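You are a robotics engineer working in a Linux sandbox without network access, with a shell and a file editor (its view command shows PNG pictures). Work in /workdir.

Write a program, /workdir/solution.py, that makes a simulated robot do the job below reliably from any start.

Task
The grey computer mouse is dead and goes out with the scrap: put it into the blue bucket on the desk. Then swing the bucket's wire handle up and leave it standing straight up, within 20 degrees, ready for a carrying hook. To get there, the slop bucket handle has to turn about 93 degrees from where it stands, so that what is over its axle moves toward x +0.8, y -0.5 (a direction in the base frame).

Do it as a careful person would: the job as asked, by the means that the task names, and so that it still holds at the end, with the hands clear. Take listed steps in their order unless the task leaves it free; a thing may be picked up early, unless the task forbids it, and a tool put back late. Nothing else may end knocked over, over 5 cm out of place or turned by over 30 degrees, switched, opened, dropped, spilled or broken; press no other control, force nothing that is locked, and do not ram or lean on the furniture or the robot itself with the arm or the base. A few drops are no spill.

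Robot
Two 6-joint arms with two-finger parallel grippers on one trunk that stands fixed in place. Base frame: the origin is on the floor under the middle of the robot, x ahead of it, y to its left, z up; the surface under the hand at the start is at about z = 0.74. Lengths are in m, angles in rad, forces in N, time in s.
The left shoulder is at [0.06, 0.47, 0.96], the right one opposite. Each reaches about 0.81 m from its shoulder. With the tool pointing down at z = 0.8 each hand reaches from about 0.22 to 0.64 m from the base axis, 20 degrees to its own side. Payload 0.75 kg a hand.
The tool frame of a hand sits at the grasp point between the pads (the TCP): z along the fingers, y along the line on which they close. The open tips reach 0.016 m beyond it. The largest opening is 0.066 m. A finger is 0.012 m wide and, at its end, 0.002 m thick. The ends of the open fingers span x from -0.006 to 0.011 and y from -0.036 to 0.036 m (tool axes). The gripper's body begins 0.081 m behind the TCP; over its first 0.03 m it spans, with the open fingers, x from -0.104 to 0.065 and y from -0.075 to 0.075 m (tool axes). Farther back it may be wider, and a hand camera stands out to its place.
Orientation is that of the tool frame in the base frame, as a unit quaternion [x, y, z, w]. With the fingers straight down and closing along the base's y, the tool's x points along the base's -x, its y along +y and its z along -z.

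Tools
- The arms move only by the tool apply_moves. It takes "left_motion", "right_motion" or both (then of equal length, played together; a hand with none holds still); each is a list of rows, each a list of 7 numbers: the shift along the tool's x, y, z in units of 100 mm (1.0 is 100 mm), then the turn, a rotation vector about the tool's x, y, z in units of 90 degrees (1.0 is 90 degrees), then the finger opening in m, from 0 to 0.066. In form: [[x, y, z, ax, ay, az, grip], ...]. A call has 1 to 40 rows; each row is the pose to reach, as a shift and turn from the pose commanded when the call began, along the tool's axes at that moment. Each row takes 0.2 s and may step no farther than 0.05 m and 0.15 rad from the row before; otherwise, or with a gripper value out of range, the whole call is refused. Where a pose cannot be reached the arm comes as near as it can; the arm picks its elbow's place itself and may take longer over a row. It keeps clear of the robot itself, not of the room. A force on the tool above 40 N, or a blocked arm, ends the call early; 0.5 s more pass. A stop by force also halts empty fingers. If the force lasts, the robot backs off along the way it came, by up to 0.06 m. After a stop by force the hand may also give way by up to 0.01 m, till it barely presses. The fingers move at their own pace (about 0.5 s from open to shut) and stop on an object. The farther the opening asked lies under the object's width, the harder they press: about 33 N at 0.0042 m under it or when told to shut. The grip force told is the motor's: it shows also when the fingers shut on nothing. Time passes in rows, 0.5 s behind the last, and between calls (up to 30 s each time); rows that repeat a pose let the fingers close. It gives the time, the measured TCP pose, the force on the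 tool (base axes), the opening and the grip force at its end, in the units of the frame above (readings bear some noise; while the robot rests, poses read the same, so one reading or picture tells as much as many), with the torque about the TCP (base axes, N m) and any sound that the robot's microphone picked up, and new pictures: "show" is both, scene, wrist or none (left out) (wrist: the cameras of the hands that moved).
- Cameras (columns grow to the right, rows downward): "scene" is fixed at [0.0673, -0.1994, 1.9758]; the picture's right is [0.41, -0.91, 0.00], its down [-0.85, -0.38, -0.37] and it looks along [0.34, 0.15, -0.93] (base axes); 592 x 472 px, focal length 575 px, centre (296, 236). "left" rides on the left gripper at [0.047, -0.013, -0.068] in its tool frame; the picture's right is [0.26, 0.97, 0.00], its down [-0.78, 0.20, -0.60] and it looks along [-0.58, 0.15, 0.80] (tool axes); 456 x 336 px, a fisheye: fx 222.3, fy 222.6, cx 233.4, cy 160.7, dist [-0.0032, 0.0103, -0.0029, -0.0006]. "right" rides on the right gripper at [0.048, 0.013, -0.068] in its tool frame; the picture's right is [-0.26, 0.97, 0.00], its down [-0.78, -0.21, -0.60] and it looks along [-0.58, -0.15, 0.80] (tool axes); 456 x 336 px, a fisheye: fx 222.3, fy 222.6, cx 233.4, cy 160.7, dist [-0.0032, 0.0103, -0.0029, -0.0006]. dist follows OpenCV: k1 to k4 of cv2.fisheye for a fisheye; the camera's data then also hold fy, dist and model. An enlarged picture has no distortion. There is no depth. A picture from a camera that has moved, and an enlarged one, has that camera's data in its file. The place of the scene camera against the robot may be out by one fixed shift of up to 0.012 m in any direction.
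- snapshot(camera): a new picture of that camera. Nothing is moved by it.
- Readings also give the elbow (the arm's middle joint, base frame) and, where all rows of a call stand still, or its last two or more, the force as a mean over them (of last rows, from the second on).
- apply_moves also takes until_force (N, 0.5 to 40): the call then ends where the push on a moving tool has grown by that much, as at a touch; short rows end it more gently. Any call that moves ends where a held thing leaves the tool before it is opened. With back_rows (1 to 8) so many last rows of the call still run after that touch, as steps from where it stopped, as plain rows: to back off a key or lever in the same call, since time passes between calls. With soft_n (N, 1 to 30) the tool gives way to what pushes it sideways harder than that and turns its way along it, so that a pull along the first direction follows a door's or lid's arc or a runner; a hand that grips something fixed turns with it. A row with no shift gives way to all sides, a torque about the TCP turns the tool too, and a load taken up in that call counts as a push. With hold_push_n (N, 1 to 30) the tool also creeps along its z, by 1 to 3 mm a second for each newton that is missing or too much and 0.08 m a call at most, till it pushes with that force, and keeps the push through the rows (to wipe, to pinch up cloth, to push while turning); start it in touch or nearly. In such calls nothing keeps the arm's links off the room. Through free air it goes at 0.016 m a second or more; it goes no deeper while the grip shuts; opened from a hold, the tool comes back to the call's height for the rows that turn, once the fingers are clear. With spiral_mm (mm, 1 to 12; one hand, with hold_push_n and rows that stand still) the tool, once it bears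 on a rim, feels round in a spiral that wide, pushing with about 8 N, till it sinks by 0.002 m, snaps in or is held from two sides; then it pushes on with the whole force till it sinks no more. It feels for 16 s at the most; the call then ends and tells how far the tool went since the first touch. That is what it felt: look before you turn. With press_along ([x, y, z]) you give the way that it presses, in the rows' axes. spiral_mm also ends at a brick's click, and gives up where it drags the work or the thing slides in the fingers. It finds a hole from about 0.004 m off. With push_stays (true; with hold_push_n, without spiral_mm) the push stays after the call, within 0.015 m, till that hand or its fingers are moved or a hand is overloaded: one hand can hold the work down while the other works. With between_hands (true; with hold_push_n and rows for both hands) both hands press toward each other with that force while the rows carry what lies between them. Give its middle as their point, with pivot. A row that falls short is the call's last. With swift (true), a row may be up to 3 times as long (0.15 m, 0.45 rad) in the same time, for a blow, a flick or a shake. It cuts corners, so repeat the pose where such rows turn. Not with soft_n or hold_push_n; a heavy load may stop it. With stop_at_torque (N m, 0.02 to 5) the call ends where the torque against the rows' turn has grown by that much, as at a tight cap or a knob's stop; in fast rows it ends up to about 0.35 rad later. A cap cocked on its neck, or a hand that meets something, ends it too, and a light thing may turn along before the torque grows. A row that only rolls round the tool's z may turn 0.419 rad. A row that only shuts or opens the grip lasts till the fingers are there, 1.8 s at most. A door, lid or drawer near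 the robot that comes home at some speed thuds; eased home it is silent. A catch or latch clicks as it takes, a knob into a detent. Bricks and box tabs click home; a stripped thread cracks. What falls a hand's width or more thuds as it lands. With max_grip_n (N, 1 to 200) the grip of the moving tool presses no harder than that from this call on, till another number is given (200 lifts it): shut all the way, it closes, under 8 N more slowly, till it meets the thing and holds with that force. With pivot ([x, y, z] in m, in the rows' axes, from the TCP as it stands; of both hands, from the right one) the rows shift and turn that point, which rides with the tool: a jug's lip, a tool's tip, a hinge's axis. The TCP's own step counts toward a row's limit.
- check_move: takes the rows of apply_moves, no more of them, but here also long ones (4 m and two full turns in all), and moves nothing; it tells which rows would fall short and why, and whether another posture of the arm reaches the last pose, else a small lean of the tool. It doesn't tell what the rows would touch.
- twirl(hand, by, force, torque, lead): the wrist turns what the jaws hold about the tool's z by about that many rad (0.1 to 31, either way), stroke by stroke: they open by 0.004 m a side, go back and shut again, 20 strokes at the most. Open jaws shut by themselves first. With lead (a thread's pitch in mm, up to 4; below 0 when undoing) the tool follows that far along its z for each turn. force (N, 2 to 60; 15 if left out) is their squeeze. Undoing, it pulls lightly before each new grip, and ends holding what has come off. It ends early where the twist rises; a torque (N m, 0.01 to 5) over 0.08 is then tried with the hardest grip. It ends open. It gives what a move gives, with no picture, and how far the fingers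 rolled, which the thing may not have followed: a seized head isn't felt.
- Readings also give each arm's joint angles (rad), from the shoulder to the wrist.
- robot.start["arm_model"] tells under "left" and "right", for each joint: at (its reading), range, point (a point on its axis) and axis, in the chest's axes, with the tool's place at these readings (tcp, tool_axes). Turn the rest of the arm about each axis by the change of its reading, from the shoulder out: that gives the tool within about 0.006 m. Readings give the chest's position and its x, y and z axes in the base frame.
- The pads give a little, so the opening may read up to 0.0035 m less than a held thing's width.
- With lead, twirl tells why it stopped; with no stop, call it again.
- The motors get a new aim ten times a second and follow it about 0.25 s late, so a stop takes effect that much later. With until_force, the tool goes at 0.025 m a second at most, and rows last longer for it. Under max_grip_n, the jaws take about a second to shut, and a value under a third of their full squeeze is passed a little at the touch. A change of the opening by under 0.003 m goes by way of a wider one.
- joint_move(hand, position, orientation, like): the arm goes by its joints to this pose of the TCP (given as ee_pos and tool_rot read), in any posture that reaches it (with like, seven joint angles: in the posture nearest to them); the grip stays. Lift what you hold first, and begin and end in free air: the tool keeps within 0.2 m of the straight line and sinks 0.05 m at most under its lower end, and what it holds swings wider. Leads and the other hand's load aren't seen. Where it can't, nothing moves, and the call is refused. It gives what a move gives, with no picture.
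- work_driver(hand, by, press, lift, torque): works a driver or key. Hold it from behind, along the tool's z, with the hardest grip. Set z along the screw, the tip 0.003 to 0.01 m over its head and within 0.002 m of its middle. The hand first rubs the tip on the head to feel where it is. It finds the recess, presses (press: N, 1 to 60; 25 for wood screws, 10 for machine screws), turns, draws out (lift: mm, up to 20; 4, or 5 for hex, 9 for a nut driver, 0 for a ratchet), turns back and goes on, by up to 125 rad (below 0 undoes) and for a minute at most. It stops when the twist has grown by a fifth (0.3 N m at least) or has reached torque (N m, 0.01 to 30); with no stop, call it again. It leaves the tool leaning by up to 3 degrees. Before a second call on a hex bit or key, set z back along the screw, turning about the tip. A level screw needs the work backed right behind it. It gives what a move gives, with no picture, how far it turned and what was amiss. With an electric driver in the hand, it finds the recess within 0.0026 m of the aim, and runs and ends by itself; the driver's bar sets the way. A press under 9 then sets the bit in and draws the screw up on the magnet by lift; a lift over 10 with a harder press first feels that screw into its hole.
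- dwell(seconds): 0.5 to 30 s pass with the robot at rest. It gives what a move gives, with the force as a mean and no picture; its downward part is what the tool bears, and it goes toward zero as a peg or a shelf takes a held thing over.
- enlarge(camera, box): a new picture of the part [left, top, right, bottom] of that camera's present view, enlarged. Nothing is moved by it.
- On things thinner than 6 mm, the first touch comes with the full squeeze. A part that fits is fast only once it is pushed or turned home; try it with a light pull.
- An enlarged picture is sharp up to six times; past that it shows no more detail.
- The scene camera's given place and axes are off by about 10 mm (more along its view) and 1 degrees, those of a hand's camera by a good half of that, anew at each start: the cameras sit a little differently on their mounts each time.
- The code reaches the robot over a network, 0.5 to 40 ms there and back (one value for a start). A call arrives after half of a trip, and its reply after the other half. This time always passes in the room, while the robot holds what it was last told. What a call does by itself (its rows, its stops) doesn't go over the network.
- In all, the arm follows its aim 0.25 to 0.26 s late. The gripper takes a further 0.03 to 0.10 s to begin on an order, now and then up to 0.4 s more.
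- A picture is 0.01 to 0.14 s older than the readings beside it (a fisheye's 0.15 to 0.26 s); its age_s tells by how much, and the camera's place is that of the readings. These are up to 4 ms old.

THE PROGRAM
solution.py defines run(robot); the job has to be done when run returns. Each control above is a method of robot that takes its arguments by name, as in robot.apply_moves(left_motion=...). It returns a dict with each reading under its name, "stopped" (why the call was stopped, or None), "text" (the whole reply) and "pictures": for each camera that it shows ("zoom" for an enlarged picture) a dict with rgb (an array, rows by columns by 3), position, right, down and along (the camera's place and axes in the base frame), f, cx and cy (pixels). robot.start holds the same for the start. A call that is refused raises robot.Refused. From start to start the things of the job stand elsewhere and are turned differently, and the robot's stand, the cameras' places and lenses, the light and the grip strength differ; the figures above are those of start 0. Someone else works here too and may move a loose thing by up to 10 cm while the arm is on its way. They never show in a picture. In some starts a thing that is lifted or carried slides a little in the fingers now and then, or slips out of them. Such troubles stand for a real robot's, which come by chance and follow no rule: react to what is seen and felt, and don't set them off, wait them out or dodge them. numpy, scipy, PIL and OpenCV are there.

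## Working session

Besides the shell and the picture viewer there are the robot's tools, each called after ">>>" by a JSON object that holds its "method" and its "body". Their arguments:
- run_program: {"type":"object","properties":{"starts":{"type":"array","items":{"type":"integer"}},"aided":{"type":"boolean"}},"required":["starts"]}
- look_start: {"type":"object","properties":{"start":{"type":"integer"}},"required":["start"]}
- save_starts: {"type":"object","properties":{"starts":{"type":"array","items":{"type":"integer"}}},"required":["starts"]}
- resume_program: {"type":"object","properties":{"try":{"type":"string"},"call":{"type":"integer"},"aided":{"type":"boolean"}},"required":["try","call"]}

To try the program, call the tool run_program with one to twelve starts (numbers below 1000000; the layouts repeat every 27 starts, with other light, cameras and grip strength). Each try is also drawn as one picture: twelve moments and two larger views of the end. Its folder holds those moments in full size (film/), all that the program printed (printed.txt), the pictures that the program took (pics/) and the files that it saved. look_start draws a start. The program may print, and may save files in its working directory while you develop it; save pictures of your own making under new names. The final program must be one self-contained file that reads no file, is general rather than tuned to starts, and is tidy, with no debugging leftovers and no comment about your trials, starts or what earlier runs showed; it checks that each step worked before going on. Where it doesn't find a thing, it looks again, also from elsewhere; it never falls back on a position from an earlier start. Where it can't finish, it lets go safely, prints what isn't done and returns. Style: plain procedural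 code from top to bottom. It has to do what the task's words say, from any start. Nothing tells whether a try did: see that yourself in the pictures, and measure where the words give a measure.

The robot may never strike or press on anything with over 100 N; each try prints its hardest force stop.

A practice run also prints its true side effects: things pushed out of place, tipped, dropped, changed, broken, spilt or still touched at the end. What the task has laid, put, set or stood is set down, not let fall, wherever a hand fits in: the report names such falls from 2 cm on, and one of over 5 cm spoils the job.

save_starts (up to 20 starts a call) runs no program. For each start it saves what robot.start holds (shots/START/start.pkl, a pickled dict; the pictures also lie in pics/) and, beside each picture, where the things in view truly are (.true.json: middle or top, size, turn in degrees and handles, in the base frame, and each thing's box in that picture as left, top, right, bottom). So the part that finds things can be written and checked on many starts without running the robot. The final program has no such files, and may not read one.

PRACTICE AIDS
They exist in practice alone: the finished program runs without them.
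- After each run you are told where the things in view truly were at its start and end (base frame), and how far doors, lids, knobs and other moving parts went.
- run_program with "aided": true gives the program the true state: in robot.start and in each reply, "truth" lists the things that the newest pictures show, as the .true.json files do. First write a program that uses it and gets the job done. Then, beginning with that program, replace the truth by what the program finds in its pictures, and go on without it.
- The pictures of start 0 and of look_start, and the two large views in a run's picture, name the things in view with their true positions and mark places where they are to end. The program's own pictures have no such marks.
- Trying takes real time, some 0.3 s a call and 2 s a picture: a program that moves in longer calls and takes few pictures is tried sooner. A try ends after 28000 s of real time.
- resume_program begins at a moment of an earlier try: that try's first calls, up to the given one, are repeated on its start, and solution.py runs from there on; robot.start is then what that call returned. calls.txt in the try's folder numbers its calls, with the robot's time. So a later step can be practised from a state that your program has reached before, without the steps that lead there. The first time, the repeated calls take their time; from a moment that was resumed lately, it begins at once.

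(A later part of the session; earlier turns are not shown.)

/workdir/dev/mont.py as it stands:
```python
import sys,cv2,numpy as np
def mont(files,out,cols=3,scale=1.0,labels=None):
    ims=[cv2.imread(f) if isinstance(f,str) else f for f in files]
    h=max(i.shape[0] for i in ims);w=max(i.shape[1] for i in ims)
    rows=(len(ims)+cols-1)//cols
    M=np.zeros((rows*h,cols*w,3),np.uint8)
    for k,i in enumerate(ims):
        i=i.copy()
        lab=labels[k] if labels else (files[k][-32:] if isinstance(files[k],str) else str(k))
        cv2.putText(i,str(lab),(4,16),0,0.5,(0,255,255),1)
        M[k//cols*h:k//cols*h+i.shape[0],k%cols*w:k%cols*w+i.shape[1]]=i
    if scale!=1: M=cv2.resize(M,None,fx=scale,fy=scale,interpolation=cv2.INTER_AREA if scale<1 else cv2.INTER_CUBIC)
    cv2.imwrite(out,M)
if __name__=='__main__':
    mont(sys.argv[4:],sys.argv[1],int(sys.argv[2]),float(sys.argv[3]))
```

>>> {"method": "run_program", "body": {"starts": [228,229,230,231,232,233,234,235,236,237,238,239]}}

```text
start 228: the program ran to its end; ended at 137 s after 100 calls; force stops 0; side effects: none; picture: runs/029_start228/film.png
truly, at the start (base frame, m): grey mouse middle [0.46, 0.032, 0.762], turned -118.0 degrees; slop bucket middle [0.413, 0.466, 0.872], turned -174.0 degrees; slop bucket handle middle [0.398, 0.598, 0.978], turned to 93.0 degrees (shut 93.0, open -93.0); grey headphones middle [0.47, -0.435, 1.121], turned -90.0 degrees; channel one fader middle [0.442, -0.605, 0.802], slid to -0.0 (shut 0.0, open 0.055); channel one pan knob middle [0.53, -0.605, 0.822], turned to 120.0 degrees (shut 0.0, open 240.0); channel two pan knob middle [0.53, -0.635, 0.822], turned to 120.0 degrees (shut 0.0, open 240.0); channel one send knob middle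 [0.572, -0.605, 0.83], turned to -0.0 degrees (shut 0.0, open 240.0); channel three pan knob middle [0.53, -0.665, 0.822], turned to 120.0 degrees (shut 0.0, open 240.0); channel two send knob middle [0.572, -0.635, 0.83], turned to -0.0 degrees (shut 0.0, open 240.0); channel three send knob middle [0.572, -0.665, 0.83], turned to -0.0 degrees (shut 0.0, open 240.0); channel one bass knob middle [0.614, -0.605, 0.838], turned to 120.0 degrees (shut 0.0, open 240.0); channel two bass knob middle [0.614, -0.635, 0.838], turned to 120.0 degrees (shut 0.0, open 240.0); channel four send knob middle [0.572, -0.695, 0.83], turned to -0.0 degrees (shut 0.0, open 240.0); channel three bass knob middle [0.614, -0.665, 0.838], turned to 120.0 degrees (shut 0.0, open 240.0); channel one middle knob middle [0.656, -0.605, 0.846], turned to 120.0 degrees (shut 0.0, open 240.0)
truly, at the end (base frame, m): grey mouse middle [0.431, 0.468, 0.763], turned -48.0 degrees; slop bucket middle [0.413, 0.466, 0.872], turned -173.0 degrees; slop bucket handle middle [0.413, 0.465, 1.118], turned to -0.2 degrees (shut 93.0, open -93.0); grey headphones middle [0.47, -0.435, 1.121], turned -90.0 degrees; channel one fader middle [0.442, -0.605, 0.802], slid to -0.0 (shut 0.0, open 0.055); channel two fader middle [0.442, -0.635, 0.802], slid to -0.0 (shut 0.0, open 0.055); channel three fader middle [0.458, -0.665, 0.805], slid to 0.017 (shut 0.0, open 0.055); channel one pan knob middle [0.53, -0.605, 0.822], turned to 120.0 degrees (shut 0.0, open 240.0); green memory card middle [0.22, 0.66, 0.759], turned -90.0 degrees; white memory card middle [0.24, 0.66, 0.759], turned -90.0 degrees; black memory card middle [0.2, 0.66, 0.759], turned -90.0 degrees; red memory card middle [0.18, 0.66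, 0.759], turned -90.0 degrees; channel two mute key middle [0.513, -0.639, 0.811], slid to -0.0 (shut 0.0, open 0.003); computer music button middle [0.326, 0.719, 0.788], slid to -0.0 (shut 0.0, open 0.003); channel two pan knob middle [0.53, -0.635, 0.822], turned to 120.0 degrees (shut 0.0, open 240.0); channel four fader middle [0.478, -0.695, 0.809], slid to 0.0374 (shut 0.0, open 0.055)
truly, parts that move: slop bucket handle turns from 93 (shut) to -93 (open) degrees: 93 at the start, -0.2 to 93 on the way, -0.2 at the end; channel one fader slides from 0 (shut) to 55 (open) mm: -0 at the start, -0 to -0 on the way, -0 at the end; channel one pan knob turns from 0 (shut) to 240 (open) degrees: 120 at the start, 120 to 120 on the way, 120 at the end; channel two pan knob turns from 0 (shut) to 240 (open) degrees: 120 at the start, 120 to 120 on the way, 120 at the end; channel one send knob turns from 0 (shut) to 240 (open) degrees: -0 at the start, -0 to -0 on the way, -0 at the end; channel three pan knob turns from 0 (shut) to 240 (open) degrees: 120 at the start, 120 to 120 on the way, 120 at the end; channel two send knob turns from 0 (shut) to 240 (open) degrees: -0 at the start, -0 to -0 on the way, -0 at the end; channel three send knob turns from 0 (shut) to 240 (open) degrees: -0 at the start, -0 to -0 on the way, -0 at the end
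The mouse lies in the bucket and the handle stands upright.

start 229: the program ran to its end; ended at 299 s after 198 calls; force stops 0; side effects: none; picture: runs/029_start229/film.png
truly, at the start (base frame, m): grey mouse middle [0.537, -0.402, 0.762], turned -118.0 degrees; slop bucket middle [0.461, 0.122, 0.872], turned 139.0 degrees; slop bucket handle middle [0.548, 0.222, 0.978], turned to 93.0 degrees (shut 93.0, open -93.0); grey headphones middle [0.52, -0.685, 1.121], turned -90.0 degrees; computer music button middle [0.376, 0.469, 0.788], slid to -0.0 (shut 0.0, open 0.003); computer backup button middle [0.376, 0.511, 0.788], slid to -0.0 (shut 0.0, open 0.003); computer write button middle [0.376, 0.553, 0.788], slid to -0.0 (shut 0.0, open 0.003); inkjet scanner output flap middle [0.573, -0.502, 1.446], turned to -0.0 degrees (shut 0.0, open 62.0); computer power button middle [0.376, 0.595, 0.788], slid to -0.0 (shut 0.0, open 0.003); white memory card middle [0.29, 0.41, 0.759], turned -90.0 degrees; green memory card middle [0.27, 0.41, 0.759], turned -90.0 degrees; black memory card middle [0.25, 0.41, 0.759], turned -90.0 degrees; red memory card middle [0.23, 0.41, 0.759], turned -90.0 degrees; blue memory card middle [0.21, 0.41, 0.759], turned -90.0 degrees; computer middle [0.45, 0.51, 0.785], turned -90.0 degrees; memory card rack middle [0.25, 0.41, 0.747], turned -90.0 degrees
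truly, at the end (base frame, m): grey mouse middle [0.482, 0.134, 0.763], turned 117.0 degrees; slop bucket middle [0.461, 0.121, 0.872], turned 139.0 degrees; slop bucket handle middle [0.461, 0.122, 1.118], turned to 0.2 degrees (shut 93.0, open -93.0); grey headphones middle [0.52, -0.685, 1.121], turned -90.0 degrees; computer write button middle [0.376, 0.553, 0.788], slid to -0.0 (shut 0.0, open 0.003); computer power button middle [0.376, 0.595, 0.788], slid to -0.0 (shut 0.0, open 0.003); computer backup button middle [0.376, 0.511, 0.788], slid to -0.0 (shut 0.0, open 0.003); computer music button middle [0.376, 0.469, 0.788], slid to -0.0 (shut 0.0, open 0.003); blue memory card middle [0.21, 0.41, 0.759], turned -90.0 degrees; red memory card middle [0.23, 0.41, 0.759], turned -90.0 degrees; black memory card middle [0.25, 0.41, 0.759], turned -90.0 degrees; mouse mat middle [0.47, -0.3, 0.741], turned 180.0 degrees; green memory card middle [0.27, 0.41, 0.759], turned -90.0 degrees; white memory card middle [0.29, 0.41, 0.759], turned -90.0 degrees; memory card rack middle [0.25, 0.41, 0.747], turned -90.0 degrees; microphone middle [0.396, -0.72, 1.338], turned to 0.0 degrees (shut 0.0, open 80.0)
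truly, parts that move: slop bucket handle turns from 93 (shut) to -93 (open) degrees: 93 at the start, 0.2 to 93 on the way, 0.2 at the end; computer music button slides from 0 (shut) to 3 (open) mm: -0 at the start, -0 to -0 on the way, -0 at the end; computer backup button slides from 0 (shut) to 3 (open) mm: -0 at the start, -0 to -0 on the way, -0 at the end; computer write button slides from 0 (shut) to 3 (open) mm: -0 at the start, -0 to -0 on the way, -0 at the end; inkjet scanner output flap turns from 0 (shut) to 62 (open) degrees: -0 at the start, -0 to -0 on the way, -0 at the end; computer power button slides from 0 (shut) to 3 (open) mm: -0 at the start, -0 to -0 on the way, -0 at the end; curved monitor power switch turns from 0 (shut) to 24 (open) degrees: 24 at the start, 24 to 24 on the way, 24 at the end; microphone turns from 0 (shut) to 80 (open) degrees: 0 at the start, 0 to 0 on the way, 0 at the end
The mouse has slipped from the fingers.
The mouse has slipped from the fingers.
The mouse lies in the bucket and the handle stands upright.

start 230: the program ran to its end; ended at 188 s after 124 calls; force stops 0; side effects: none; picture: runs/029_start230/film.png
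truly, at the start (base frame, m): grey mouse middle [0.486, -0.202, 0.762], turned -118.0 degrees; slop bucket middle [0.441, 0.266, 0.872], turned 39.0 degrees; slop bucket handle middle [0.524, 0.163, 0.978], turned to 93.0 degrees (shut 93.0, open -93.0); grey headphones middle [0.52, -0.485, 1.121], turned -90.0 degrees; blue memory card middle [0.21, 0.61, 0.759], turned -90.0 degrees; memory card rack middle [0.25, 0.61, 0.747], turned -90.0 degrees; microphone boom middle [0.534, -0.7, 1.456], turned to 0.0 degrees (shut 0.0, open 70.0)
truly, at the end (base frame, m): grey mouse middle [0.471, 0.278, 0.763], turned 84.0 degrees; slop bucket middle [0.441, 0.271, 0.872], turned 39.0 degrees; slop bucket handle middle [0.443, 0.268, 1.118], turned to 1.3 degrees (shut 93.0, open -93.0); grey headphones middle [0.52, -0.485, 1.121], turned -90.0 degrees; blue memory card middle [0.21, 0.61, 0.759], turned -90.0 degrees; red memory card middle [0.23, 0.61, 0.759], turned -90.0 degrees; black memory card middle [0.25, 0.61, 0.759], turned -90.0 degrees; green memory card middle [0.27, 0.61, 0.759], turned -90.0 degrees; white memory card middle [0.29, 0.61, 0.759], turned -90.0 degrees; memory card rack middle [0.25, 0.61, 0.747], turned -90.0 degrees; computer music button middle [0.376, 0.669, 0.788], slid to -0.0 (shut 0.0, open 0.003); channel one fader middle [0.492, -0.655, 0.802], slid to -0.0 (shut 0.0, open 0.055); computer backup button middle [0.376, 0.711, 0.788], slid to -0.0 (shut 0.0, open 0.003); channel two fader middle [0.492, -0.685, 0.802], slid to -0.0 (shut 0.0, open 0.055); computer write button middle [0.376, 0.753, 0.788], slid to -0.0 (shut 0.0, open 0.003)
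truly, parts that move: slop bucket handle turns from 93 (shut) to -93 (open) degrees: 93 at the start, 1.3 to 93 on the way, 1.3 at the end; microphone boom turns from 0 (shut) to 70 (open) degrees: 0 at the start, 0 to 0 on the way, 0 at the end; channel two fader slides from 0 (shut) to 55 (open) mm: -0 at the start, -0 to -0 on the way, -0 at the end; channel one pan knob turns from 0 (shut) to 240 (open) degrees: 120 at the start, 120 to 120 on the way, 120 at the end; curved monitor power switch turns from 0 (shut) to 24 (open) degrees: 24 at the start, 24 to 24 on the way, 24 at the end; channel one fader slides from 0 (shut) to 55 (open) mm: -0 at the start, -0 to -0 on the way, -0 at the end; computer music button slides from 0 (shut) to 3 (open) mm: -0 at the start, -0 to -0 on the way, -0 at the end; computer backup button slides from 0 (shut) to 3 (open) mm: -0 at the start, -0 to -0 on the way, -0 at the end
The mouse lies in the bucket and the handle stands upright.

start 231: the program ran to its end; ended at 232 s after 154 calls; force stops 0; side effects: none; picture: runs/029_start231/film.png
truly, at the start (base frame, m): grey mouse middle [0.481, -0.302, 0.762], turned -118.0 degrees; slop bucket middle [0.443, 0.152, 0.872], turned -96.0 degrees; slop bucket handle middle [0.311, 0.166, 0.978], turned to 93.0 degrees (shut 93.0, open -93.0); grey headphones middle [0.52, -0.585, 1.121], turned -90.0 degrees; computer music button middle [0.376, 0.569, 0.788], slid to -0.0 (shut 0.0, open 0.003); white memory card middle [0.29, 0.51, 0.759], turned -90.0 degrees; green memory card middle [0.27, 0.51, 0.759], turned -90.0 degrees; inkjet scanner output flap middle [0.573, -0.402, 1.446], turned to -0.0 degrees (shut 0.0, open 62.0); black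 memory card middle [0.25, 0.51, 0.759], turned -90.0 degrees; red memory card middle [0.23, 0.51, 0.759], turned -90.0 degrees; blue memory card middle [0.21, 0.51, 0.759], turned -90.0 degrees; memory card rack middle [0.25, 0.51, 0.747], turned -90.0 degrees; computer write button middle [0.376, 0.653, 0.788], slid to -0.0 (shut 0.0, open 0.003); computer middle [0.45, 0.61, 0.785], turned -90.0 degrees
truly, at the end (base frame, m): grey mouse middle [0.472, 0.151, 0.763], turned 112.0 degrees; slop bucket middle [0.446, 0.151, 0.872], turned -96.0 degrees; slop bucket handle middle [0.446, 0.151, 1.118], turned to -0.2 degrees (shut 93.0, open -93.0); grey headphones middle [0.52, -0.585, 1.121], turned -90.0 degrees; blue memory card middle [0.21, 0.51, 0.759], turned -90.0 degrees; red memory card middle [0.23, 0.51, 0.759], turned -90.0 degrees; black memory card middle [0.25, 0.51, 0.759], turned -90.0 degrees; green memory card middle [0.27, 0.51, 0.759], turned -90.0 degrees; white memory card middle [0.29, 0.51, 0.759], turned -90.0 degrees; memory card rack middle [0.25, 0.51, 0.747], turned -90.0 degrees; computer middle [0.45, 0.61, 0.785], turned -90.0 degrees; mouse mat middle [0.414, -0.2, 0.741], turned 180.0 degrees
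truly, parts that move: slop bucket handle turns from 93 (shut) to -93 (open) degrees: 93 at the start, -0.2 to 93 on the way, -0.2 at the end; computer music button slides from 0 (shut) to 3 (open) mm: -0 at the start, -0 to -0 on the way, -0 at the end; inkjet scanner output flap turns from 0 (shut) to 62 (open) degrees: -0 at the start, -0 to -0 on the way, -0 at the end; computer write button slides from 0 (shut) to 3 (open) mm: -0 at the start, -0 to -0 on the way, -0 at the end; curved monitor power switch turns from 0 (shut) to 24 (open) degrees: 24 at the start, 24 to 24 on the way, 24 at the end; microphone turns from 0 (shut) to 80 (open) degrees: 0 at the start, 0 to 0 on the way, 0 at the end
The mouse has slipped from the fingers.
The mouse lies in the bucket and the handle stands upright.

start 232: the program ran to its end; ended at 191 s after 125 calls; force stops 0; side effects: none; picture: runs/029_start232/film.png
truly, at the start (base frame, m): grey mouse middle [0.51, -0.335, 0.762], turned -118.0 degrees; slop bucket middle [0.474, 0.119, 0.872], turned 45.0 degrees; slop bucket handle middle [0.567, 0.025, 0.978], turned to 93.0 degrees (shut 93.0, open -93.0); grey headphones middle [0.52, -0.635, 1.121], turned -90.0 degrees; computer music button middle [0.376, 0.519, 0.788], slid to -0.0 (shut 0.0, open 0.003); computer backup button middle [0.376, 0.561, 0.788], slid to -0.0 (shut 0.0, open 0.003); inkjet scanner output flap middle [0.573, -0.452, 1.446], turned to -0.0 degrees (shut 0.0, open 62.0); white memory card middle [0.29, 0.46, 0.759], turned -90.0 degrees; green memory card middle [0.27, 0.46, 0.759], turned -90.0 degrees; computer write button middle [0.376, 0.603, 0.788], slid to -0.0 (shut 0.0, open 0.003); black memory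 card middle [0.25, 0.46, 0.759], turned -90.0 degrees; blue memory card middle [0.21, 0.46, 0.759], turned -90.0 degrees; memory card rack middle [0.25, 0.46, 0.747], turned -90.0 degrees; computer power button middle [0.376, 0.645, 0.788], slid to -0.0 (shut 0.0, open 0.003); computer middle [0.45, 0.56, 0.785], turned -90.0 degrees
truly, at the end (base frame, m): grey mouse middle [0.508, 0.125, 0.763], turned 92.0 degrees; slop bucket middle [0.474, 0.119, 0.872], turned 45.0 degrees; slop bucket handle middle [0.475, 0.119, 1.118], turned to 0.4 degrees (shut 93.0, open -93.0); grey headphones middle [0.52, -0.635, 1.121], turned -90.0 degrees; computer backup button middle [0.376, 0.561, 0.788], slid to -0.0 (shut 0.0, open 0.003); computer music button middle [0.376, 0.519, 0.788], slid to -0.0 (shut 0.0, open 0.003); computer write button middle [0.376, 0.603, 0.788], slid to -0.0 (shut 0.0, open 0.003); black memory card middle [0.25, 0.46, 0.759], turned -90.0 degrees; computer power button middle [0.376, 0.645, 0.788], slid to -0.0 (shut 0.0, open 0.003); green memory card middle [0.27, 0.46, 0.759], turned -90.0 degrees; white memory card middle [0.29, 0.46, 0.759], turned -90.0 degrees; memory card rack middle [0.25, 0.46, 0.747], turned -90.0 degrees; computer middle [0.45, 0.56, 0.785], turned -90.0 degrees; mouse mat middle [0.443, -0.233, 0.741], turned 180.0 degrees
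truly, parts that move: slop bucket handle turns from 93 (shut) to -93 (open) degrees: 93 at the start, 0.4 to 93 on the way, 0.4 at the end; computer music button slides from 0 (shut) to 3 (open) mm: -0 at the start, -0 to -0 on the way, -0 at the end; computer backup button slides from 0 (shut) to 3 (open) mm: -0 at the start, -0 to -0 on the way, -0 at the end; inkjet scanner output flap turns from 0 (shut) to 62 (open) degrees: -0 at the start, -0 to -0 on the way, -0 at the end; computer write button slides from 0 (shut) to 3 (open) mm: -0 at the start, -0 to -0 on the way, -0 at the end; computer power button slides from 0 (shut) to 3 (open) mm: -0 at the start, -0 to -0 on the way, -0 at the end; curved monitor power switch turns from 0 (shut) to 24 (open) degrees: 24 at the start, 24 to 24 on the way, 24 at the end
The mouse lies in the bucket and the handle stands upright.

start 233: the program ran to its end; ended at 254 s after 175 calls; force stops 0; side effects: none; picture: runs/029_start233/film.png
truly, at the start (base frame, m): grey mouse middle [0.541, -0.402, 0.762], turned -118.0 degrees; slop bucket middle [0.474, 0.104, 0.872], turned -64.0 degrees; slop bucket handle middle [0.354, 0.047, 0.978], turned to 93.0 degrees (shut 93.0, open -93.0); grey headphones middle [0.52, -0.685, 1.121], turned -90.0 degrees; computer music button middle [0.376, 0.469, 0.788], slid to -0.0 (shut 0.0, open 0.003); computer backup button middle [0.376, 0.511, 0.788], slid to -0.0 (shut 0.0, open 0.003); computer write button middle [0.376, 0.553, 0.788], slid to -0.0 (shut 0.0, open 0.003); computer power button middle [0.376, 0.595, 0.788], slid to -0.0 (shut 0.0, open 0.003); white memory card middle [0.29, 0.41, 0.759], turned -90.0 degrees; green memory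 card middle [0.27, 0.41, 0.759], turned -90.0 degrees; black memory card middle [0.25, 0.41, 0.759], turned -90.0 degrees; red memory card middle [0.23, 0.41, 0.759], turned -90.0 degrees; blue memory card middle [0.21, 0.41, 0.759], turned -90.0 degrees; computer middle [0.45, 0.51, 0.785], turned -90.0 degrees; memory card rack middle [0.25, 0.41, 0.747], turned -90.0 degrees
truly, at the end (base frame, m): grey mouse middle [0.508, 0.107, 0.763], turned 98.0 degrees; slop bucket middle [0.475, 0.104, 0.872], turned -64.0 degrees; slop bucket handle middle [0.472, 0.102, 1.118], turned to 1.5 degrees (shut 93.0, open -93.0); grey headphones middle [0.52, -0.685, 1.121], turned -90.0 degrees; computer write button middle [0.376, 0.553, 0.788], slid to -0.0 (shut 0.0, open 0.003); computer backup button middle [0.376, 0.511, 0.788], slid to -0.0 (shut 0.0, open 0.003); computer music button middle [0.376, 0.469, 0.788], slid to -0.0 (shut 0.0, open 0.003); red memory card middle [0.23, 0.41, 0.759], turned -90.0 degrees; blue memory card middle [0.21, 0.41, 0.759], turned -90.0 degrees; black memory card middle [0.25, 0.41, 0.759], turned -90.0 degrees; green memory card middle [0.27, 0.41, 0.759], turned -90.0 degrees; white memory card middle [0.29, 0.41, 0.759], turned -90.0 degrees; mouse mat middle [0.474, -0.3, 0.741], turned 180.0 degrees; memory card rack middle [0.25, 0.41, 0.747], turned -90.0 degrees; computer middle [0.45, 0.51, 0.785], turned -90.0 degrees
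truly, parts that move: slop bucket handle turns from 93 (shut) to -93 (open) degrees: 93 at the start, 1.5 to 93 on the way, 1.5 at the end; computer music button slides from 0 (shut) to 3 (open) mm: -0 at the start, -0 to -0 on the way, -0 at the end; computer backup button slides from 0 (shut) to 3 (open) mm: -0 at the start, -0 to -0 on the way, -0 at the end; computer write button slides from 0 (shut) to 3 (open) mm: -0 at the start, -0 to -0 on the way, -0 at the end; computer power button slides from 0 (shut) to 3 (open) mm: -0 at the start, -0 to -0 on the way, -0 at the end; curved monitor power switch turns from 0 (shut) to 24 (open) degrees: 24 at the start, 24 to 24 on the way, 24 at the end
The mouse has slipped from the fingers.
The mouse lies in the bucket and the handle stands upright.

start 234: the program ran to its end; ended at 211 s after 135 calls; force stops 0; side effects: none; picture: runs/029_start234/film.png
truly, at the start (base frame, m): grey mouse middle [0.553, -0.402, 0.762], turned -118.0 degrees; slop bucket middle [0.46, 0.085, 0.872], turned -24.0 degrees; slop bucket handle middle [0.407, -0.037, 0.978], turned to 93.0 degrees (shut 93.0, open -93.0); grey headphones middle [0.52, -0.685, 1.121], turned -90.0 degrees; computer music button middle [0.376, 0.469, 0.788], slid to -0.0 (shut 0.0, open 0.003); computer backup button middle [0.376, 0.511, 0.788], slid to -0.0 (shut 0.0, open 0.003); computer write button middle [0.376, 0.553, 0.788], slid to -0.0 (shut 0.0, open 0.003); computer power button middle [0.376, 0.595, 0.788], slid to -0.0 (shut 0.0, open 0.003); white memory card middle [0.29, 0.41, 0.759], turned -90.0 degrees; red memory card middle [0.23, 0.41, 0.759], turned -90.0 degrees; blue memory card middle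 [0.21, 0.41, 0.759], turned -90.0 degrees; computer middle [0.45, 0.51, 0.785], turned -90.0 degrees; memory card rack middle [0.25, 0.41, 0.747], turned -90.0 degrees
truly, at the end (base frame, m): grey mouse middle [0.49, 0.08, 0.763], turned 88.0 degrees; slop bucket middle [0.46, 0.085, 0.872], turned -24.0 degrees; slop bucket handle middle [0.458, 0.081, 1.118], turned to 2.1 degrees (shut 93.0, open -93.0); grey headphones middle [0.52, -0.685, 1.121], turned -90.0 degrees; computer backup button middle [0.376, 0.511, 0.788], slid to -0.0 (shut 0.0, open 0.003); computer music button middle [0.376, 0.469, 0.788], slid to -0.0 (shut 0.0, open 0.003); blue memory card middle [0.21, 0.41, 0.759], turned -90.0 degrees; red memory card middle [0.23, 0.41, 0.759], turned -90.0 degrees; black memory card middle [0.25, 0.41, 0.759], turned -90.0 degrees; green memory card middle [0.27, 0.41, 0.759], turned -90.0 degrees; white memory card middle [0.29, 0.41, 0.759], turned -90.0 degrees; memory card rack middle [0.25, 0.41, 0.747], turned -90.0 degrees; mouse mat middle [0.486, -0.3, 0.741], turned 180.0 degrees; computer middle [0.45, 0.51, 0.785], turned -90.0 degrees
truly, parts that move: slop bucket handle turns from 93 (shut) to -93 (open) degrees: 93 at the start, 2.1 to 93 on the way, 2.1 at the end; computer music button slides from 0 (shut) to 3 (open) mm: -0 at the start, -0 to -0 on the way, -0 at the end; computer backup button slides from 0 (shut) to 3 (open) mm: -0 at the start, -0 to -0 on the way, -0 at the end; computer write button slides from 0 (shut) to 3 (open) mm: -0 at the start, -0 to -0 on the way, -0 at the end; computer power button slides from 0 (shut) to 3 (open) mm: -0 at the start, -0 to -0 on the way, -0 at the end; microphone turns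 from 0 (shut) to 80 (open) degrees: 0 at the start, 0 to 0 on the way, 0 at the end
The mouse lies in the bucket and the handle stands upright.

start 235: the program ran to its end; ended at 192 s after 126 calls; force stops 0; side effects: none; picture: runs/029_start235/film.png
truly, at the start (base frame, m): grey mouse middle [0.51, -0.33, 0.762], turned -118.0 degrees; slop bucket middle [0.419, 0.119, 0.872], turned -166.0 degrees; slop bucket handle middle [0.387, 0.248, 0.978], turned to 93.0 degrees (shut 93.0, open -93.0); grey headphones middle [0.52, -0.585, 1.121], turned -90.0 degrees; computer music button middle [0.376, 0.569, 0.788], slid to -0.0 (shut 0.0, open 0.003); white memory card middle [0.29, 0.51, 0.759], turned -90.0 degrees; green memory card middle [0.27, 0.51, 0.759], turned -90.0 degrees; computer backup button middle [0.376, 0.611, 0.788], slid to -0.0 (shut 0.0, open 0.003); black memory card middle [0.25, 0.51, 0.759], turned -90.0 degrees; red memory card middle [0.23, 0.51, 0.759], turned -90.0 degrees; blue memory card middle [0.21, 0.51, 0.759], turned -90.0 degrees; memory card rack middle [0.25, 0.51, 0.747], turned -90.0 degrees; computer write button middle [0.376, 0.653, 0.788], slid to -0.0 (shut 0.0, open 0.003); computer middle [0.45, 0.61, 0.785], turned -90.0 degrees; computer power button middle [0.376, 0.695, 0.788], slid to -0.0 (shut 0.0, open 0.003)
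truly, at the end (base frame, m): grey mouse middle [0.448, 0.112, 0.763], turned 73.0 degrees; slop bucket middle [0.419, 0.118, 0.872], turned -166.0 degrees; slop bucket handle middle [0.419, 0.119, 1.118], turned to 0.6 degrees (shut 93.0, open -93.0); grey headphones middle [0.52, -0.585, 1.121], turned -90.0 degrees; blue memory card middle [0.21, 0.51, 0.759], turned -90.0 degrees; red memory card middle [0.23, 0.51, 0.759], turned -90.0 degrees; black memory card middle [0.25, 0.51, 0.759], turned -90.0 degrees; green memory card middle [0.27, 0.51, 0.759], turned -90.0 degrees; white memory card middle [0.29, 0.51, 0.759], turned -90.0 degrees; memory card rack middle [0.25, 0.51, 0.747], turned -90.0 degrees; mouse mat middle [0.443, -0.228, 0.741], turned 180.0 degrees; computer middle [0.45, 0.61, 0.785], turned -90.0 degrees
truly, parts that move: slop bucket handle turns from 93 (shut) to -93 (open) degrees: 93 at the start, 0.6 to 93 on the way, 0.6 at the end; computer music button slides from 0 (shut) to 3 (open) mm: -0 at the start, -0 to -0 on the way, -0 at the end; computer backup button slides from 0 (shut) to 3 (open) mm: -0 at the start, -0 to -0 on the way, -0 at the end; computer write button slides from 0 (shut) to 3 (open) mm: -0 at the start, -0 to -0 on the way, -0 at the end; computer power button slides from 0 (shut) to 3 (open) mm: -0 at the start, -0 to -0 on the way, -0 at the end; curved monitor power switch turns from 0 (shut) to 24 (open) degrees: 24 at the start, 24 to 24 on the way, 24 at the end; microphone turns from 0 (shut) to 80 (open) degrees: 0 at the start, 0 to 0 on the way, 0 at the end
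The mouse lies in the bucket and the handle stands upright.

start 236: the program ran to its end; ended at 200 s after 124 calls; force stops 0; side effects: none; picture: runs/029_start236/film.png
truly, at the start (base frame, m): grey mouse middle [0.48, -0.302, 0.762], turned -118.0 degrees; slop bucket middle [0.465, 0.134, 0.872], turned -18.0 degrees; slop bucket handle middle [0.424, 0.008, 0.978], turned to 93.0 degrees (shut 93.0, open -93.0); grey headphones middle [0.52, -0.585, 1.121], turned -90.0 degrees; computer music button middle [0.376, 0.569, 0.788], slid to -0.0 (shut 0.0, open 0.003); white memory card middle [0.29, 0.51, 0.759], turned -90.0 degrees; green memory card middle [0.27, 0.51, 0.759], turned -90.0 degrees; computer backup button middle [0.376, 0.611, 0.788], slid to -0.0 (shut 0.0, open 0.003); black memory card middle [0.25, 0.51, 0.759], turned -90.0 degrees; red memory card middle [0.23, 0.51, 0.759], turned -90.0 degrees; blue memory card middle [0.21, 0.51, 0.759], turned -90.0 degrees; memory card rack middle [0.25, 0.51, 0.747], turned -90.0 degrees; computer write button middle [0.376, 0.653, 0.788], slid to -0.0 (shut 0.0, open 0.003); computer middle [0.45, 0.61, 0.785], turned -90.0 degrees; computer power button middle [0.376, 0.695, 0.788], slid to -0.0 (shut 0.0, open 0.003)
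truly, at the end (base frame, m): grey mouse middle [0.486, 0.15, 0.763], turned 130.0 degrees; slop bucket middle [0.465, 0.134, 0.872], turned -18.0 degrees; slop bucket handle middle [0.464, 0.13, 1.118], turned to 1.8 degrees (shut 93.0, open -93.0); grey headphones middle [0.52, -0.585, 1.121], turned -90.0 degrees; blue memory card middle [0.21, 0.51, 0.759], turned -90.0 degrees; red memory card middle [0.23, 0.51, 0.759], turned -90.0 degrees; black memory card middle [0.25, 0.51, 0.759], turned -90.0 degrees; green memory card middle [0.27, 0.51, 0.759], turned -90.0 degrees; computer music button middle [0.376, 0.569, 0.788], slid to -0.0 (shut 0.0, open 0.003); white memory card middle [0.29, 0.51, 0.759], turned -90.0 degrees; computer backup button middle [0.376, 0.611, 0.788], slid to -0.0 (shut 0.0, open 0.003); memory card rack middle [0.25, 0.51, 0.747], turned -90.0 degrees; computer write button middle [0.376, 0.653, 0.788], slid to -0.0 (shut 0.0, open 0.003); computer power button middle [0.376, 0.695, 0.788], slid to -0.0 (shut 0.0, open 0.003); mouse mat middle [0.413, -0.2, 0.741], turned 180.0 degrees; computer middle [0.45, 0.61, 0.785], turned -90.0 degrees
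truly, parts that move: slop bucket handle turns from 93 (shut) to -93 (open) degrees: 93 at the start, 1.8 to 93 on the way, 1.8 at the end; computer music button slides from 0 (shut) to 3 (open) mm: -0 at the start, -0 to -0 on the way, -0 at the end; computer backup button slides from 0 (shut) to 3 (open) mm: -0 at the start, -0 to -0 on the way, -0 at the end; computer write button slides from 0 (shut) to 3 (open) mm: -0 at the start, -0 to -0 on the way, -0 at the end; computer power button slides from 0 (shut) to 3 (open) mm: -0 at the start, -0 to -0 on the way, -0 at the end; curved monitor power switch turns from 0 (shut) to 24 (open) degrees: 24 at the start, 24 to 24 on the way, 24 at the end
The mouse lies in the bucket and the handle stands upright.

start 237: the program ran to its end; ended at 197 s after 126 calls; force stops 0; side effects: none; picture: runs/029_start237/film.png
truly, at the start (base frame, m): grey mouse middle [0.553, -0.352, 0.762], turned -118.0 degrees; slop bucket middle [0.438, 0.107, 0.872], turned -134.0 degrees; slop bucket handle middle [0.342, 0.199, 0.978], turned to 93.0 degrees (shut 93.0, open -93.0); grey headphones middle [0.52, -0.635, 1.121], turned -90.0 degrees; computer music button middle [0.376, 0.519, 0.788], slid to -0.0 (shut 0.0, open 0.003); computer backup button middle [0.376, 0.561, 0.788], slid to -0.0 (shut 0.0, open 0.003); white memory card middle [0.29, 0.46, 0.759], turned -90.0 degrees; green memory card middle [0.27, 0.46, 0.759], turned -90.0 degrees; blue memory card middle [0.21, 0.46, 0.759], turned -90.0 degrees; memory card rack middle [0.25, 0.46, 0.747], turned -90.0 degrees; computer middle [0.45, 0.56, 0.785], turned -90.0 degrees
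truly, at the end (base frame, m): grey mouse middle [0.456, 0.108, 0.763], turned 113.0 degrees; slop bucket middle [0.44, 0.106, 0.872], turned -134.0 degrees; slop bucket handle middle [0.441, 0.106, 1.118], turned to -0.2 degrees (shut 93.0, open -93.0); grey headphones middle [0.52, -0.635, 1.121], turned -90.0 degrees; computer backup button middle [0.376, 0.561, 0.788], slid to -0.0 (shut 0.0, open 0.003); computer music button middle [0.376, 0.519, 0.788], slid to -0.0 (shut 0.0, open 0.003); computer write button middle [0.376, 0.603, 0.788], slid to -0.0 (shut 0.0, open 0.003); blue memory card middle [0.21, 0.46, 0.759], turned -90.0 degrees; red memory card middle [0.23, 0.46, 0.759], turned -90.0 degrees; black memory card middle [0.25, 0.46, 0.759], turned -90.0 degrees; green memory card middle [0.27, 0.46, 0.759], turned -90.0 degrees; white memory card middle [0.29, 0.46, 0.759], turned -90.0 degrees; memory card rack middle [0.25, 0.46, 0.747], turned -90.0 degrees; computer middle [0.45, 0.56, 0.785], turned -90.0 degrees
truly, parts that move: slop bucket handle turns from 93 (shut) to -93 (open) degrees: 93 at the start, -0.2 to 93 on the way, -0.2 at the end; computer music button slides from 0 (shut) to 3 (open) mm: -0 at the start, -0 to -0 on the way, -0 at the end; computer backup button slides from 0 (shut) to 3 (open) mm: -0 at the start, -0 to -0 on the way, -0 at the end; computer write button slides from 0 (shut) to 3 (open) mm: -0 at the start, -0 to -0 on the way, -0 at the end
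The mouse lies in the bucket and the handle stands upright.

start 238: the program ran to its end; ended at 206 s after 130 calls; force stops 0; side effects: none; picture: runs/029_start238/film.png
truly, at the start (base frame, m): grey mouse middle [0.484, -0.402, 0.762], turned -118.0 degrees; slop bucket middle [0.444, 0.073, 0.872], turned 133.0 degrees; slop bucket handle middle [0.541, 0.163, 0.978], turned to 93.0 degrees (shut 93.0, open -93.0); grey headphones middle [0.52, -0.685, 1.121], turned -90.0 degrees; computer music button middle [0.376, 0.469, 0.788], slid to -0.0 (shut 0.0, open 0.003); computer backup button middle [0.376, 0.511, 0.788], slid to -0.0 (shut 0.0, open 0.003); computer write button middle [0.376, 0.553, 0.788], slid to -0.0 (shut 0.0, open 0.003); inkjet scanner output flap middle [0.573, -0.502, 1.446], turned to -0.0 degrees (shut 0.0, open 62.0); computer power button middle [0.376, 0.595, 0.788], slid to -0.0 (shut 0.0, open 0.003); white memory card middle [0.29, 0.41, 0.759], turned -90.0 degrees; green memory card middle [0.27, 0.41, 0.759], turned -90.0 degrees; black memory card middle [0.25, 0.41, 0.759], turned -90.0 degrees; red memory card middle [0.23, 0.41, 0.759], turned -90.0 degrees; blue memory card middle [0.21, 0.41, 0.759], turned -90.0 degrees; computer middle [0.45, 0.51, 0.785], turned -90.0 degrees; memory card rack middle [0.25, 0.41, 0.747], turned -90.0 degrees
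truly, at the end (base frame, m): grey mouse middle [0.483, 0.071, 0.763], turned 95.0 degrees; slop bucket middle [0.444, 0.072, 0.872], turned 132.0 degrees; slop bucket handle middle [0.446, 0.074, 1.118], turned to 1.3 degrees (shut 93.0, open -93.0); grey headphones middle [0.52, -0.685, 1.121], turned -90.0 degrees; computer backup button middle [0.376, 0.511, 0.788], slid to -0.0 (shut 0.0, open 0.003); computer music button middle [0.376, 0.469, 0.788], slid to -0.0 (shut 0.0, open 0.003); mouse mat middle [0.417, -0.3, 0.741], turned 180.0 degrees; red memory card middle [0.23, 0.41, 0.759], turned -90.0 degrees; blue memory card middle [0.21, 0.41, 0.759], turned -90.0 degrees; black memory card middle [0.25, 0.41, 0.759], turned -90.0 degrees; green memory card middle [0.27, 0.41, 0.759], turned -90.0 degrees; white memory card middle [0.29, 0.41, 0.759], turned -90.0 degrees; memory card rack middle [0.25, 0.41, 0.747], turned -90.0 degrees; computer middle [0.45, 0.51, 0.785], turned -90.0 degrees
truly, parts that move: slop bucket handle turns from 93 (shut) to -93 (open) degrees: 93 at the start, 1.3 to 93 on the way, 1.3 at the end; computer music button slides from 0 (shut) to 3 (open) mm: -0 at the start, -0 to -0 on the way, -0 at the end; computer backup button slides from 0 (shut) to 3 (open) mm: -0 at the start, -0 to -0 on the way, -0 at the end; computer write button slides from 0 (shut) to 3 (open) mm: -0 at the start, -0 to -0 on the way, -0 at the end; inkjet scanner output flap turns from 0 (shut) to 62 (open) degrees: -0 at the start, -0 to -0 on the way, -0 at the end; computer power button slides from 0 (shut) to 3 (open) mm: -0 at the start, -0 to -0 on the way, -0 at the end; curved monitor power switch turns from 0 (shut) to 24 (open)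 degrees: 24 at the start, 24 to 24 on the way, 24 at the end; microphone turns from 0 (shut) to 80 (open) degrees: 0 at the start, 0 to 0 on the way, 0 at the end
The mouse lies in the bucket and the handle stands upright.

start 239: the program ran to its end; ended at 256 s after 158 calls; force stops 0; side effects: slop bucket tipped; slop bucket was pushed out of place; picture: runs/029_start239/film.png
truly, at the start (base frame, m): grey mouse middle [0.51, -0.377, 0.762], turned -118.0 degrees; slop bucket middle [0.477, 0.099, 0.872], turned -136.0 degrees; slop bucket handle middle [0.385, 0.194, 0.978], turned to 93.0 degrees (shut 93.0, open -93.0); grey headphones middle [0.52, -0.635, 1.121], turned -90.0 degrees; computer music button middle [0.376, 0.519, 0.788], slid to -0.0 (shut 0.0, open 0.003); computer backup button middle [0.376, 0.561, 0.788], slid to -0.0 (shut 0.0, open 0.003); white memory card middle [0.29, 0.46, 0.759], turned -90.0 degrees; black memory card middle [0.25, 0.46, 0.759], turned -90.0 degrees; red memory card middle [0.23, 0.46, 0.759], turned -90.0 degrees; blue memory card middle [0.21, 0.46, 0.759], turned -90.0 degrees; memory card rack middle [0.25, 0.46, 0.747], turned -90.0 degrees; computer power button middle [0.376, 0.645, 0.788], slid to -0.0 (shut 0.0, open 0.003); computer middle [0.45, 0.56, 0.785], turned -90.0 degrees
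truly, at the end (base frame, m): grey mouse middle [0.442, -0.069, 0.759], turned 79.0 degrees; slop bucket middle [0.313, 0.161, 0.869], turned 174.0 degrees; slop bucket handle middle [0.328, 0.294, 0.762], turned to 92.1 degrees (shut 93.0, open -93.0); grey headphones middle [0.52, -0.635, 1.121], turned -90.0 degrees; red memory card middle [0.23, 0.46, 0.759], turned -90.0 degrees; black memory card middle [0.25, 0.46, 0.759], turned -90.0 degrees; microphone middle [0.396, -0.67, 1.338], turned to 0.0 degrees (shut 0.0, open 80.0); white memory card middle [0.29, 0.46, 0.759], turned -90.0 degrees; memory card rack middle [0.25, 0.46, 0.747], turned -90.0 degrees; mouse mat middle [0.443, -0.275, 0.741], turned -180.0 degrees; computer middle [0.45, 0.56, 0.785], turned -90.0 degrees
truly, parts that move: slop bucket handle turns from 93 (shut) to -93 (open) degrees: 93 at the start, 92.1 to 93 on the way, 92.1 at the end; computer music button slides from 0 (shut) to 3 (open) mm: -0 at the start, -0 to -0 on the way, -0 at the end; computer backup button slides from 0 (shut) to 3 (open) mm: -0 at the start, -0 to -0 on the way, -0 at the end; computer power button slides from 0 (shut) to 3 (open) mm: -0 at the start, -0 to -0 on the way, -0 at the end; curved monitor power switch turns from 0 (shut) to 24 (open) degrees: 24 at the start, 24 to 24 on the way, 24 at the end; microphone turns from 0 (shut) to 80 (open) degrees: 0 at the start, 0 to 0 on the way, 0 at the end
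The mouse has slipped from the fingers.
The mouse has slipped from the fingers.
The mouse has slipped from the fingers.
Not done: put the mouse into the bucket and stand the handle up (the bucket's handle is not to be seen).
```

View /workdir/runs/029_start239/film.png

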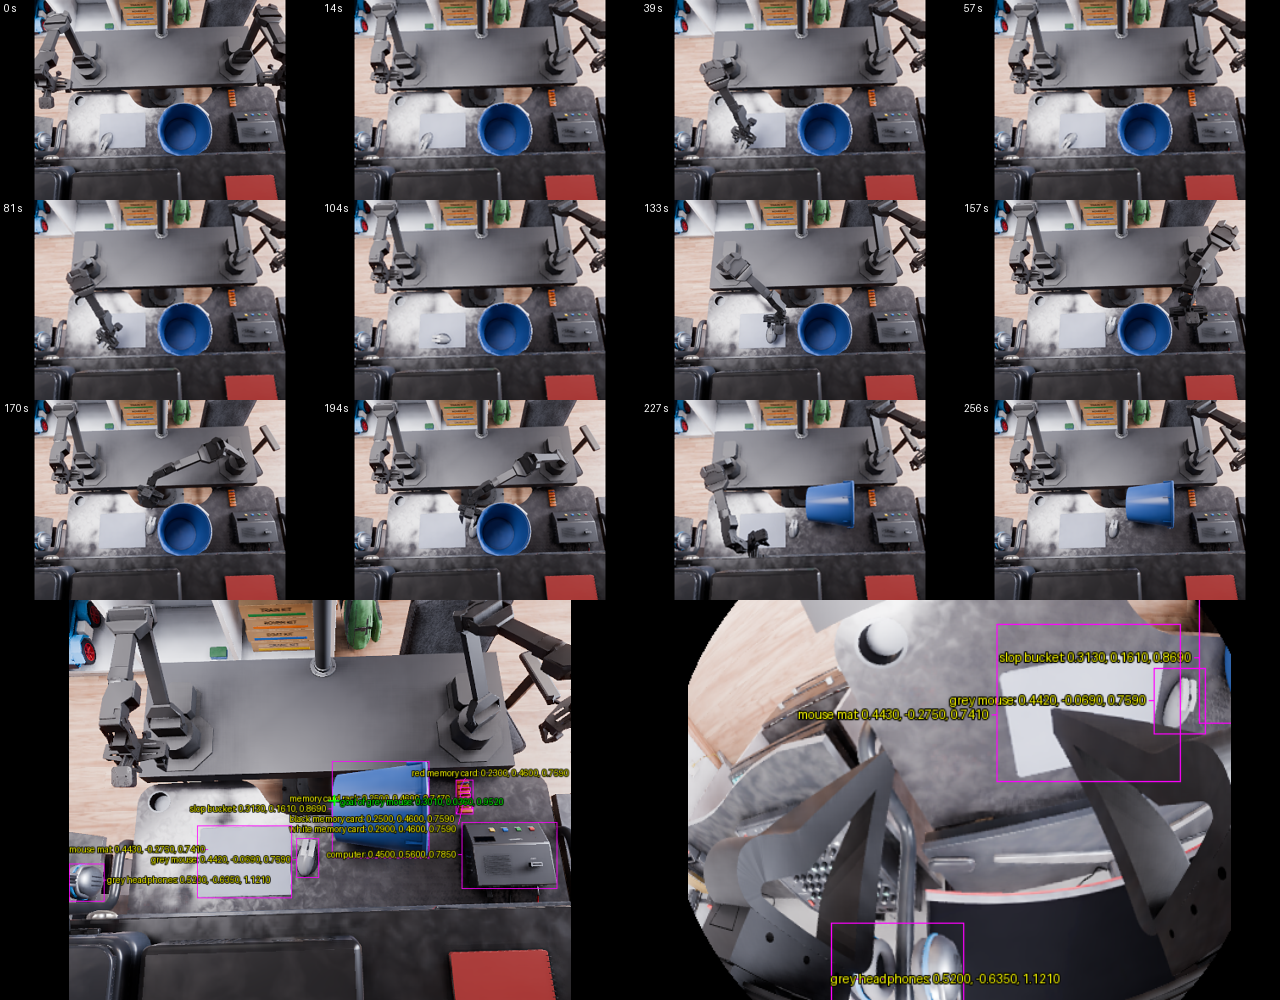

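```bash
cd /workdir; awk '{printf "%s:%s%s ", $1,$2,substr($4,1,1)}' runs/029_start239/calls.txt; echo; ls runs/029_start239/pics | grep png | tr '\n' ' '; ls runs/029_start239/film
```

```text
1:1.0d 2:1.0s 3:2.4d 4:2.4s 5:5.1a 6:7.4a 7:8.4d 8:8.4e 9:10.4d 10:10.4e 11:14.2d 12:14.2e 13:17.8d 14:17.8e 15:21.8d 16:21.8e 17:31.3a 18:32.3d 19:32.3s 20:33.7d 21:33.7s 22:38.5a 23:39.5d 24:39.6s 25:41.9a 26:42.9d 27:42.9s 28:44.9a 29:46.7a 30:49.1a 31:50.8a 32:51.8d 33:51.8s 34:57.2a 35:58.3d 36:58.3e 37:60.2d 38:60.2e 39:64.0d 40:64.0e 41:73.2a 42:74.2d 43:74.2s 44:75.5d 45:75.5s 46:78.1a 47:79.1d 48:79.1s 49:81.4a 50:82.4d 51:82.4s 52:84.6a 53:86.3a 54:90.3a 55:92.0a 56:93.0d 57:93.0s 58:97.3a 59:98.3d 60:98.3e 61:100.3d 62:100.3e 63:104.3d 64:104.3e 65:112.7a 66:113.7d 67:113.7s 68:114.9d 69:114.9s 70:117.4a 71:118.4d 72:118.4s 73:120.5a 74:121.5d 75:121.5s 76:123.5a 77:125.3a 78:132.4a 79:133.4d 80:133.4s 81:136.1a 82:138.1a 83:139.6a 84:141.9a 85:142.9d 86:142.9s 87:146.0a 88:147.0d 89:147.0s 90:151.4a 91:155.8a 92:156.8d 93:156.8s 94:159.2a 95:160.2d 96:160.2s 97:162.3a 98:163.3d 99:163.3s 100:165.7a 101:166.7d 102:166.7s 103:169.2a 104:170.2d 105:170.2s 106:172.2a 107:173.2d 108:173.2s 109:174.4d 110:174.4s 111:178.7a 112:179.7d 113:179.8s 114:182.1a 115:183.1d 116:183.1s 117:185.0a 118:186.7a 119:187.7d 120:187.7s 121:190.5a 122:191.5d 123:191.6s 124:193.3a 125:194.3d 126:194.3s 127:196.9a 128:198.0d 129:198.0s 130:200.3a 131:201.3d 132:201.3s 133:207.8a 134:208.8d 135:208.8e 136:210.0d 137:210.1e 138:215.0a 139:216.0d 140:216.1s 141:221.2a 142:226.3a 143:227.3d 144:227.3s 145:229.6a 146:230.6d 147:230.6s 148:232.9a 149:233.9d 150:233.9s 151:238.7a 152:239.7d 153:239.7s 154:244.6a 155:249.9a 156:250.9d 157:250.9s 158:256.4a 
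000_left.png 000_right.png 000_scene.png 002_scene.png 004_scene.png 009_zoom.png 011_zoom.png 014_zoom.png 016_zoom.png 019_zoom.png 023_scene.png 025_right.png 029_right.png 032_right.png 040_scene.png 044_zoom.png 046_zoom.png 049_zoom.png 053_scene.png 055_right.png 058_right.png 062_right.png 069_scene.png 073_zoom.png 075_zoom.png 078_zoom.png 082_scene.png 084_right.png 087_right.png 091_right.png 097_scene.png 104_right.png 107_scene.png 112_scene.png 115_scene.png 118_scene.png 121_scene.png 124_scene.png 127_scene.png 129_left.png 132_left.png 136_left.png 140_left.png 143_left.png 147_scene.png 150_scene.png 153_scene.png 156_zoom.png 158_zoom.png 162_left.png 167_right.png 170_scene.png 173_scene.png 176_right.png 181_left.png 00_0s.png
01_14s.png
02_39s.png
03_57s.png
04_81s.png
05_104s.png
06_133s.png
07_157s.png
08_170s.png
09_194s.png
10_227s.png
11_256s.png
```

```bash
cd /workdir && python3 - <<'EOF'
import cv2,sys; sys.path.insert(0,'dev')
from mont import mont
n='127_scene 129_left 132_left 136_left 140_left 143_left 147_scene 150_scene 153_scene'.split()
ims=[cv2.resize(cv2.imread(f'runs/029_start239/pics/{x}.png'),(592,450)) for x in n]
mont(ims,'dev/m1.png',3,1,n)
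EOF
```

```text
(no output)
```

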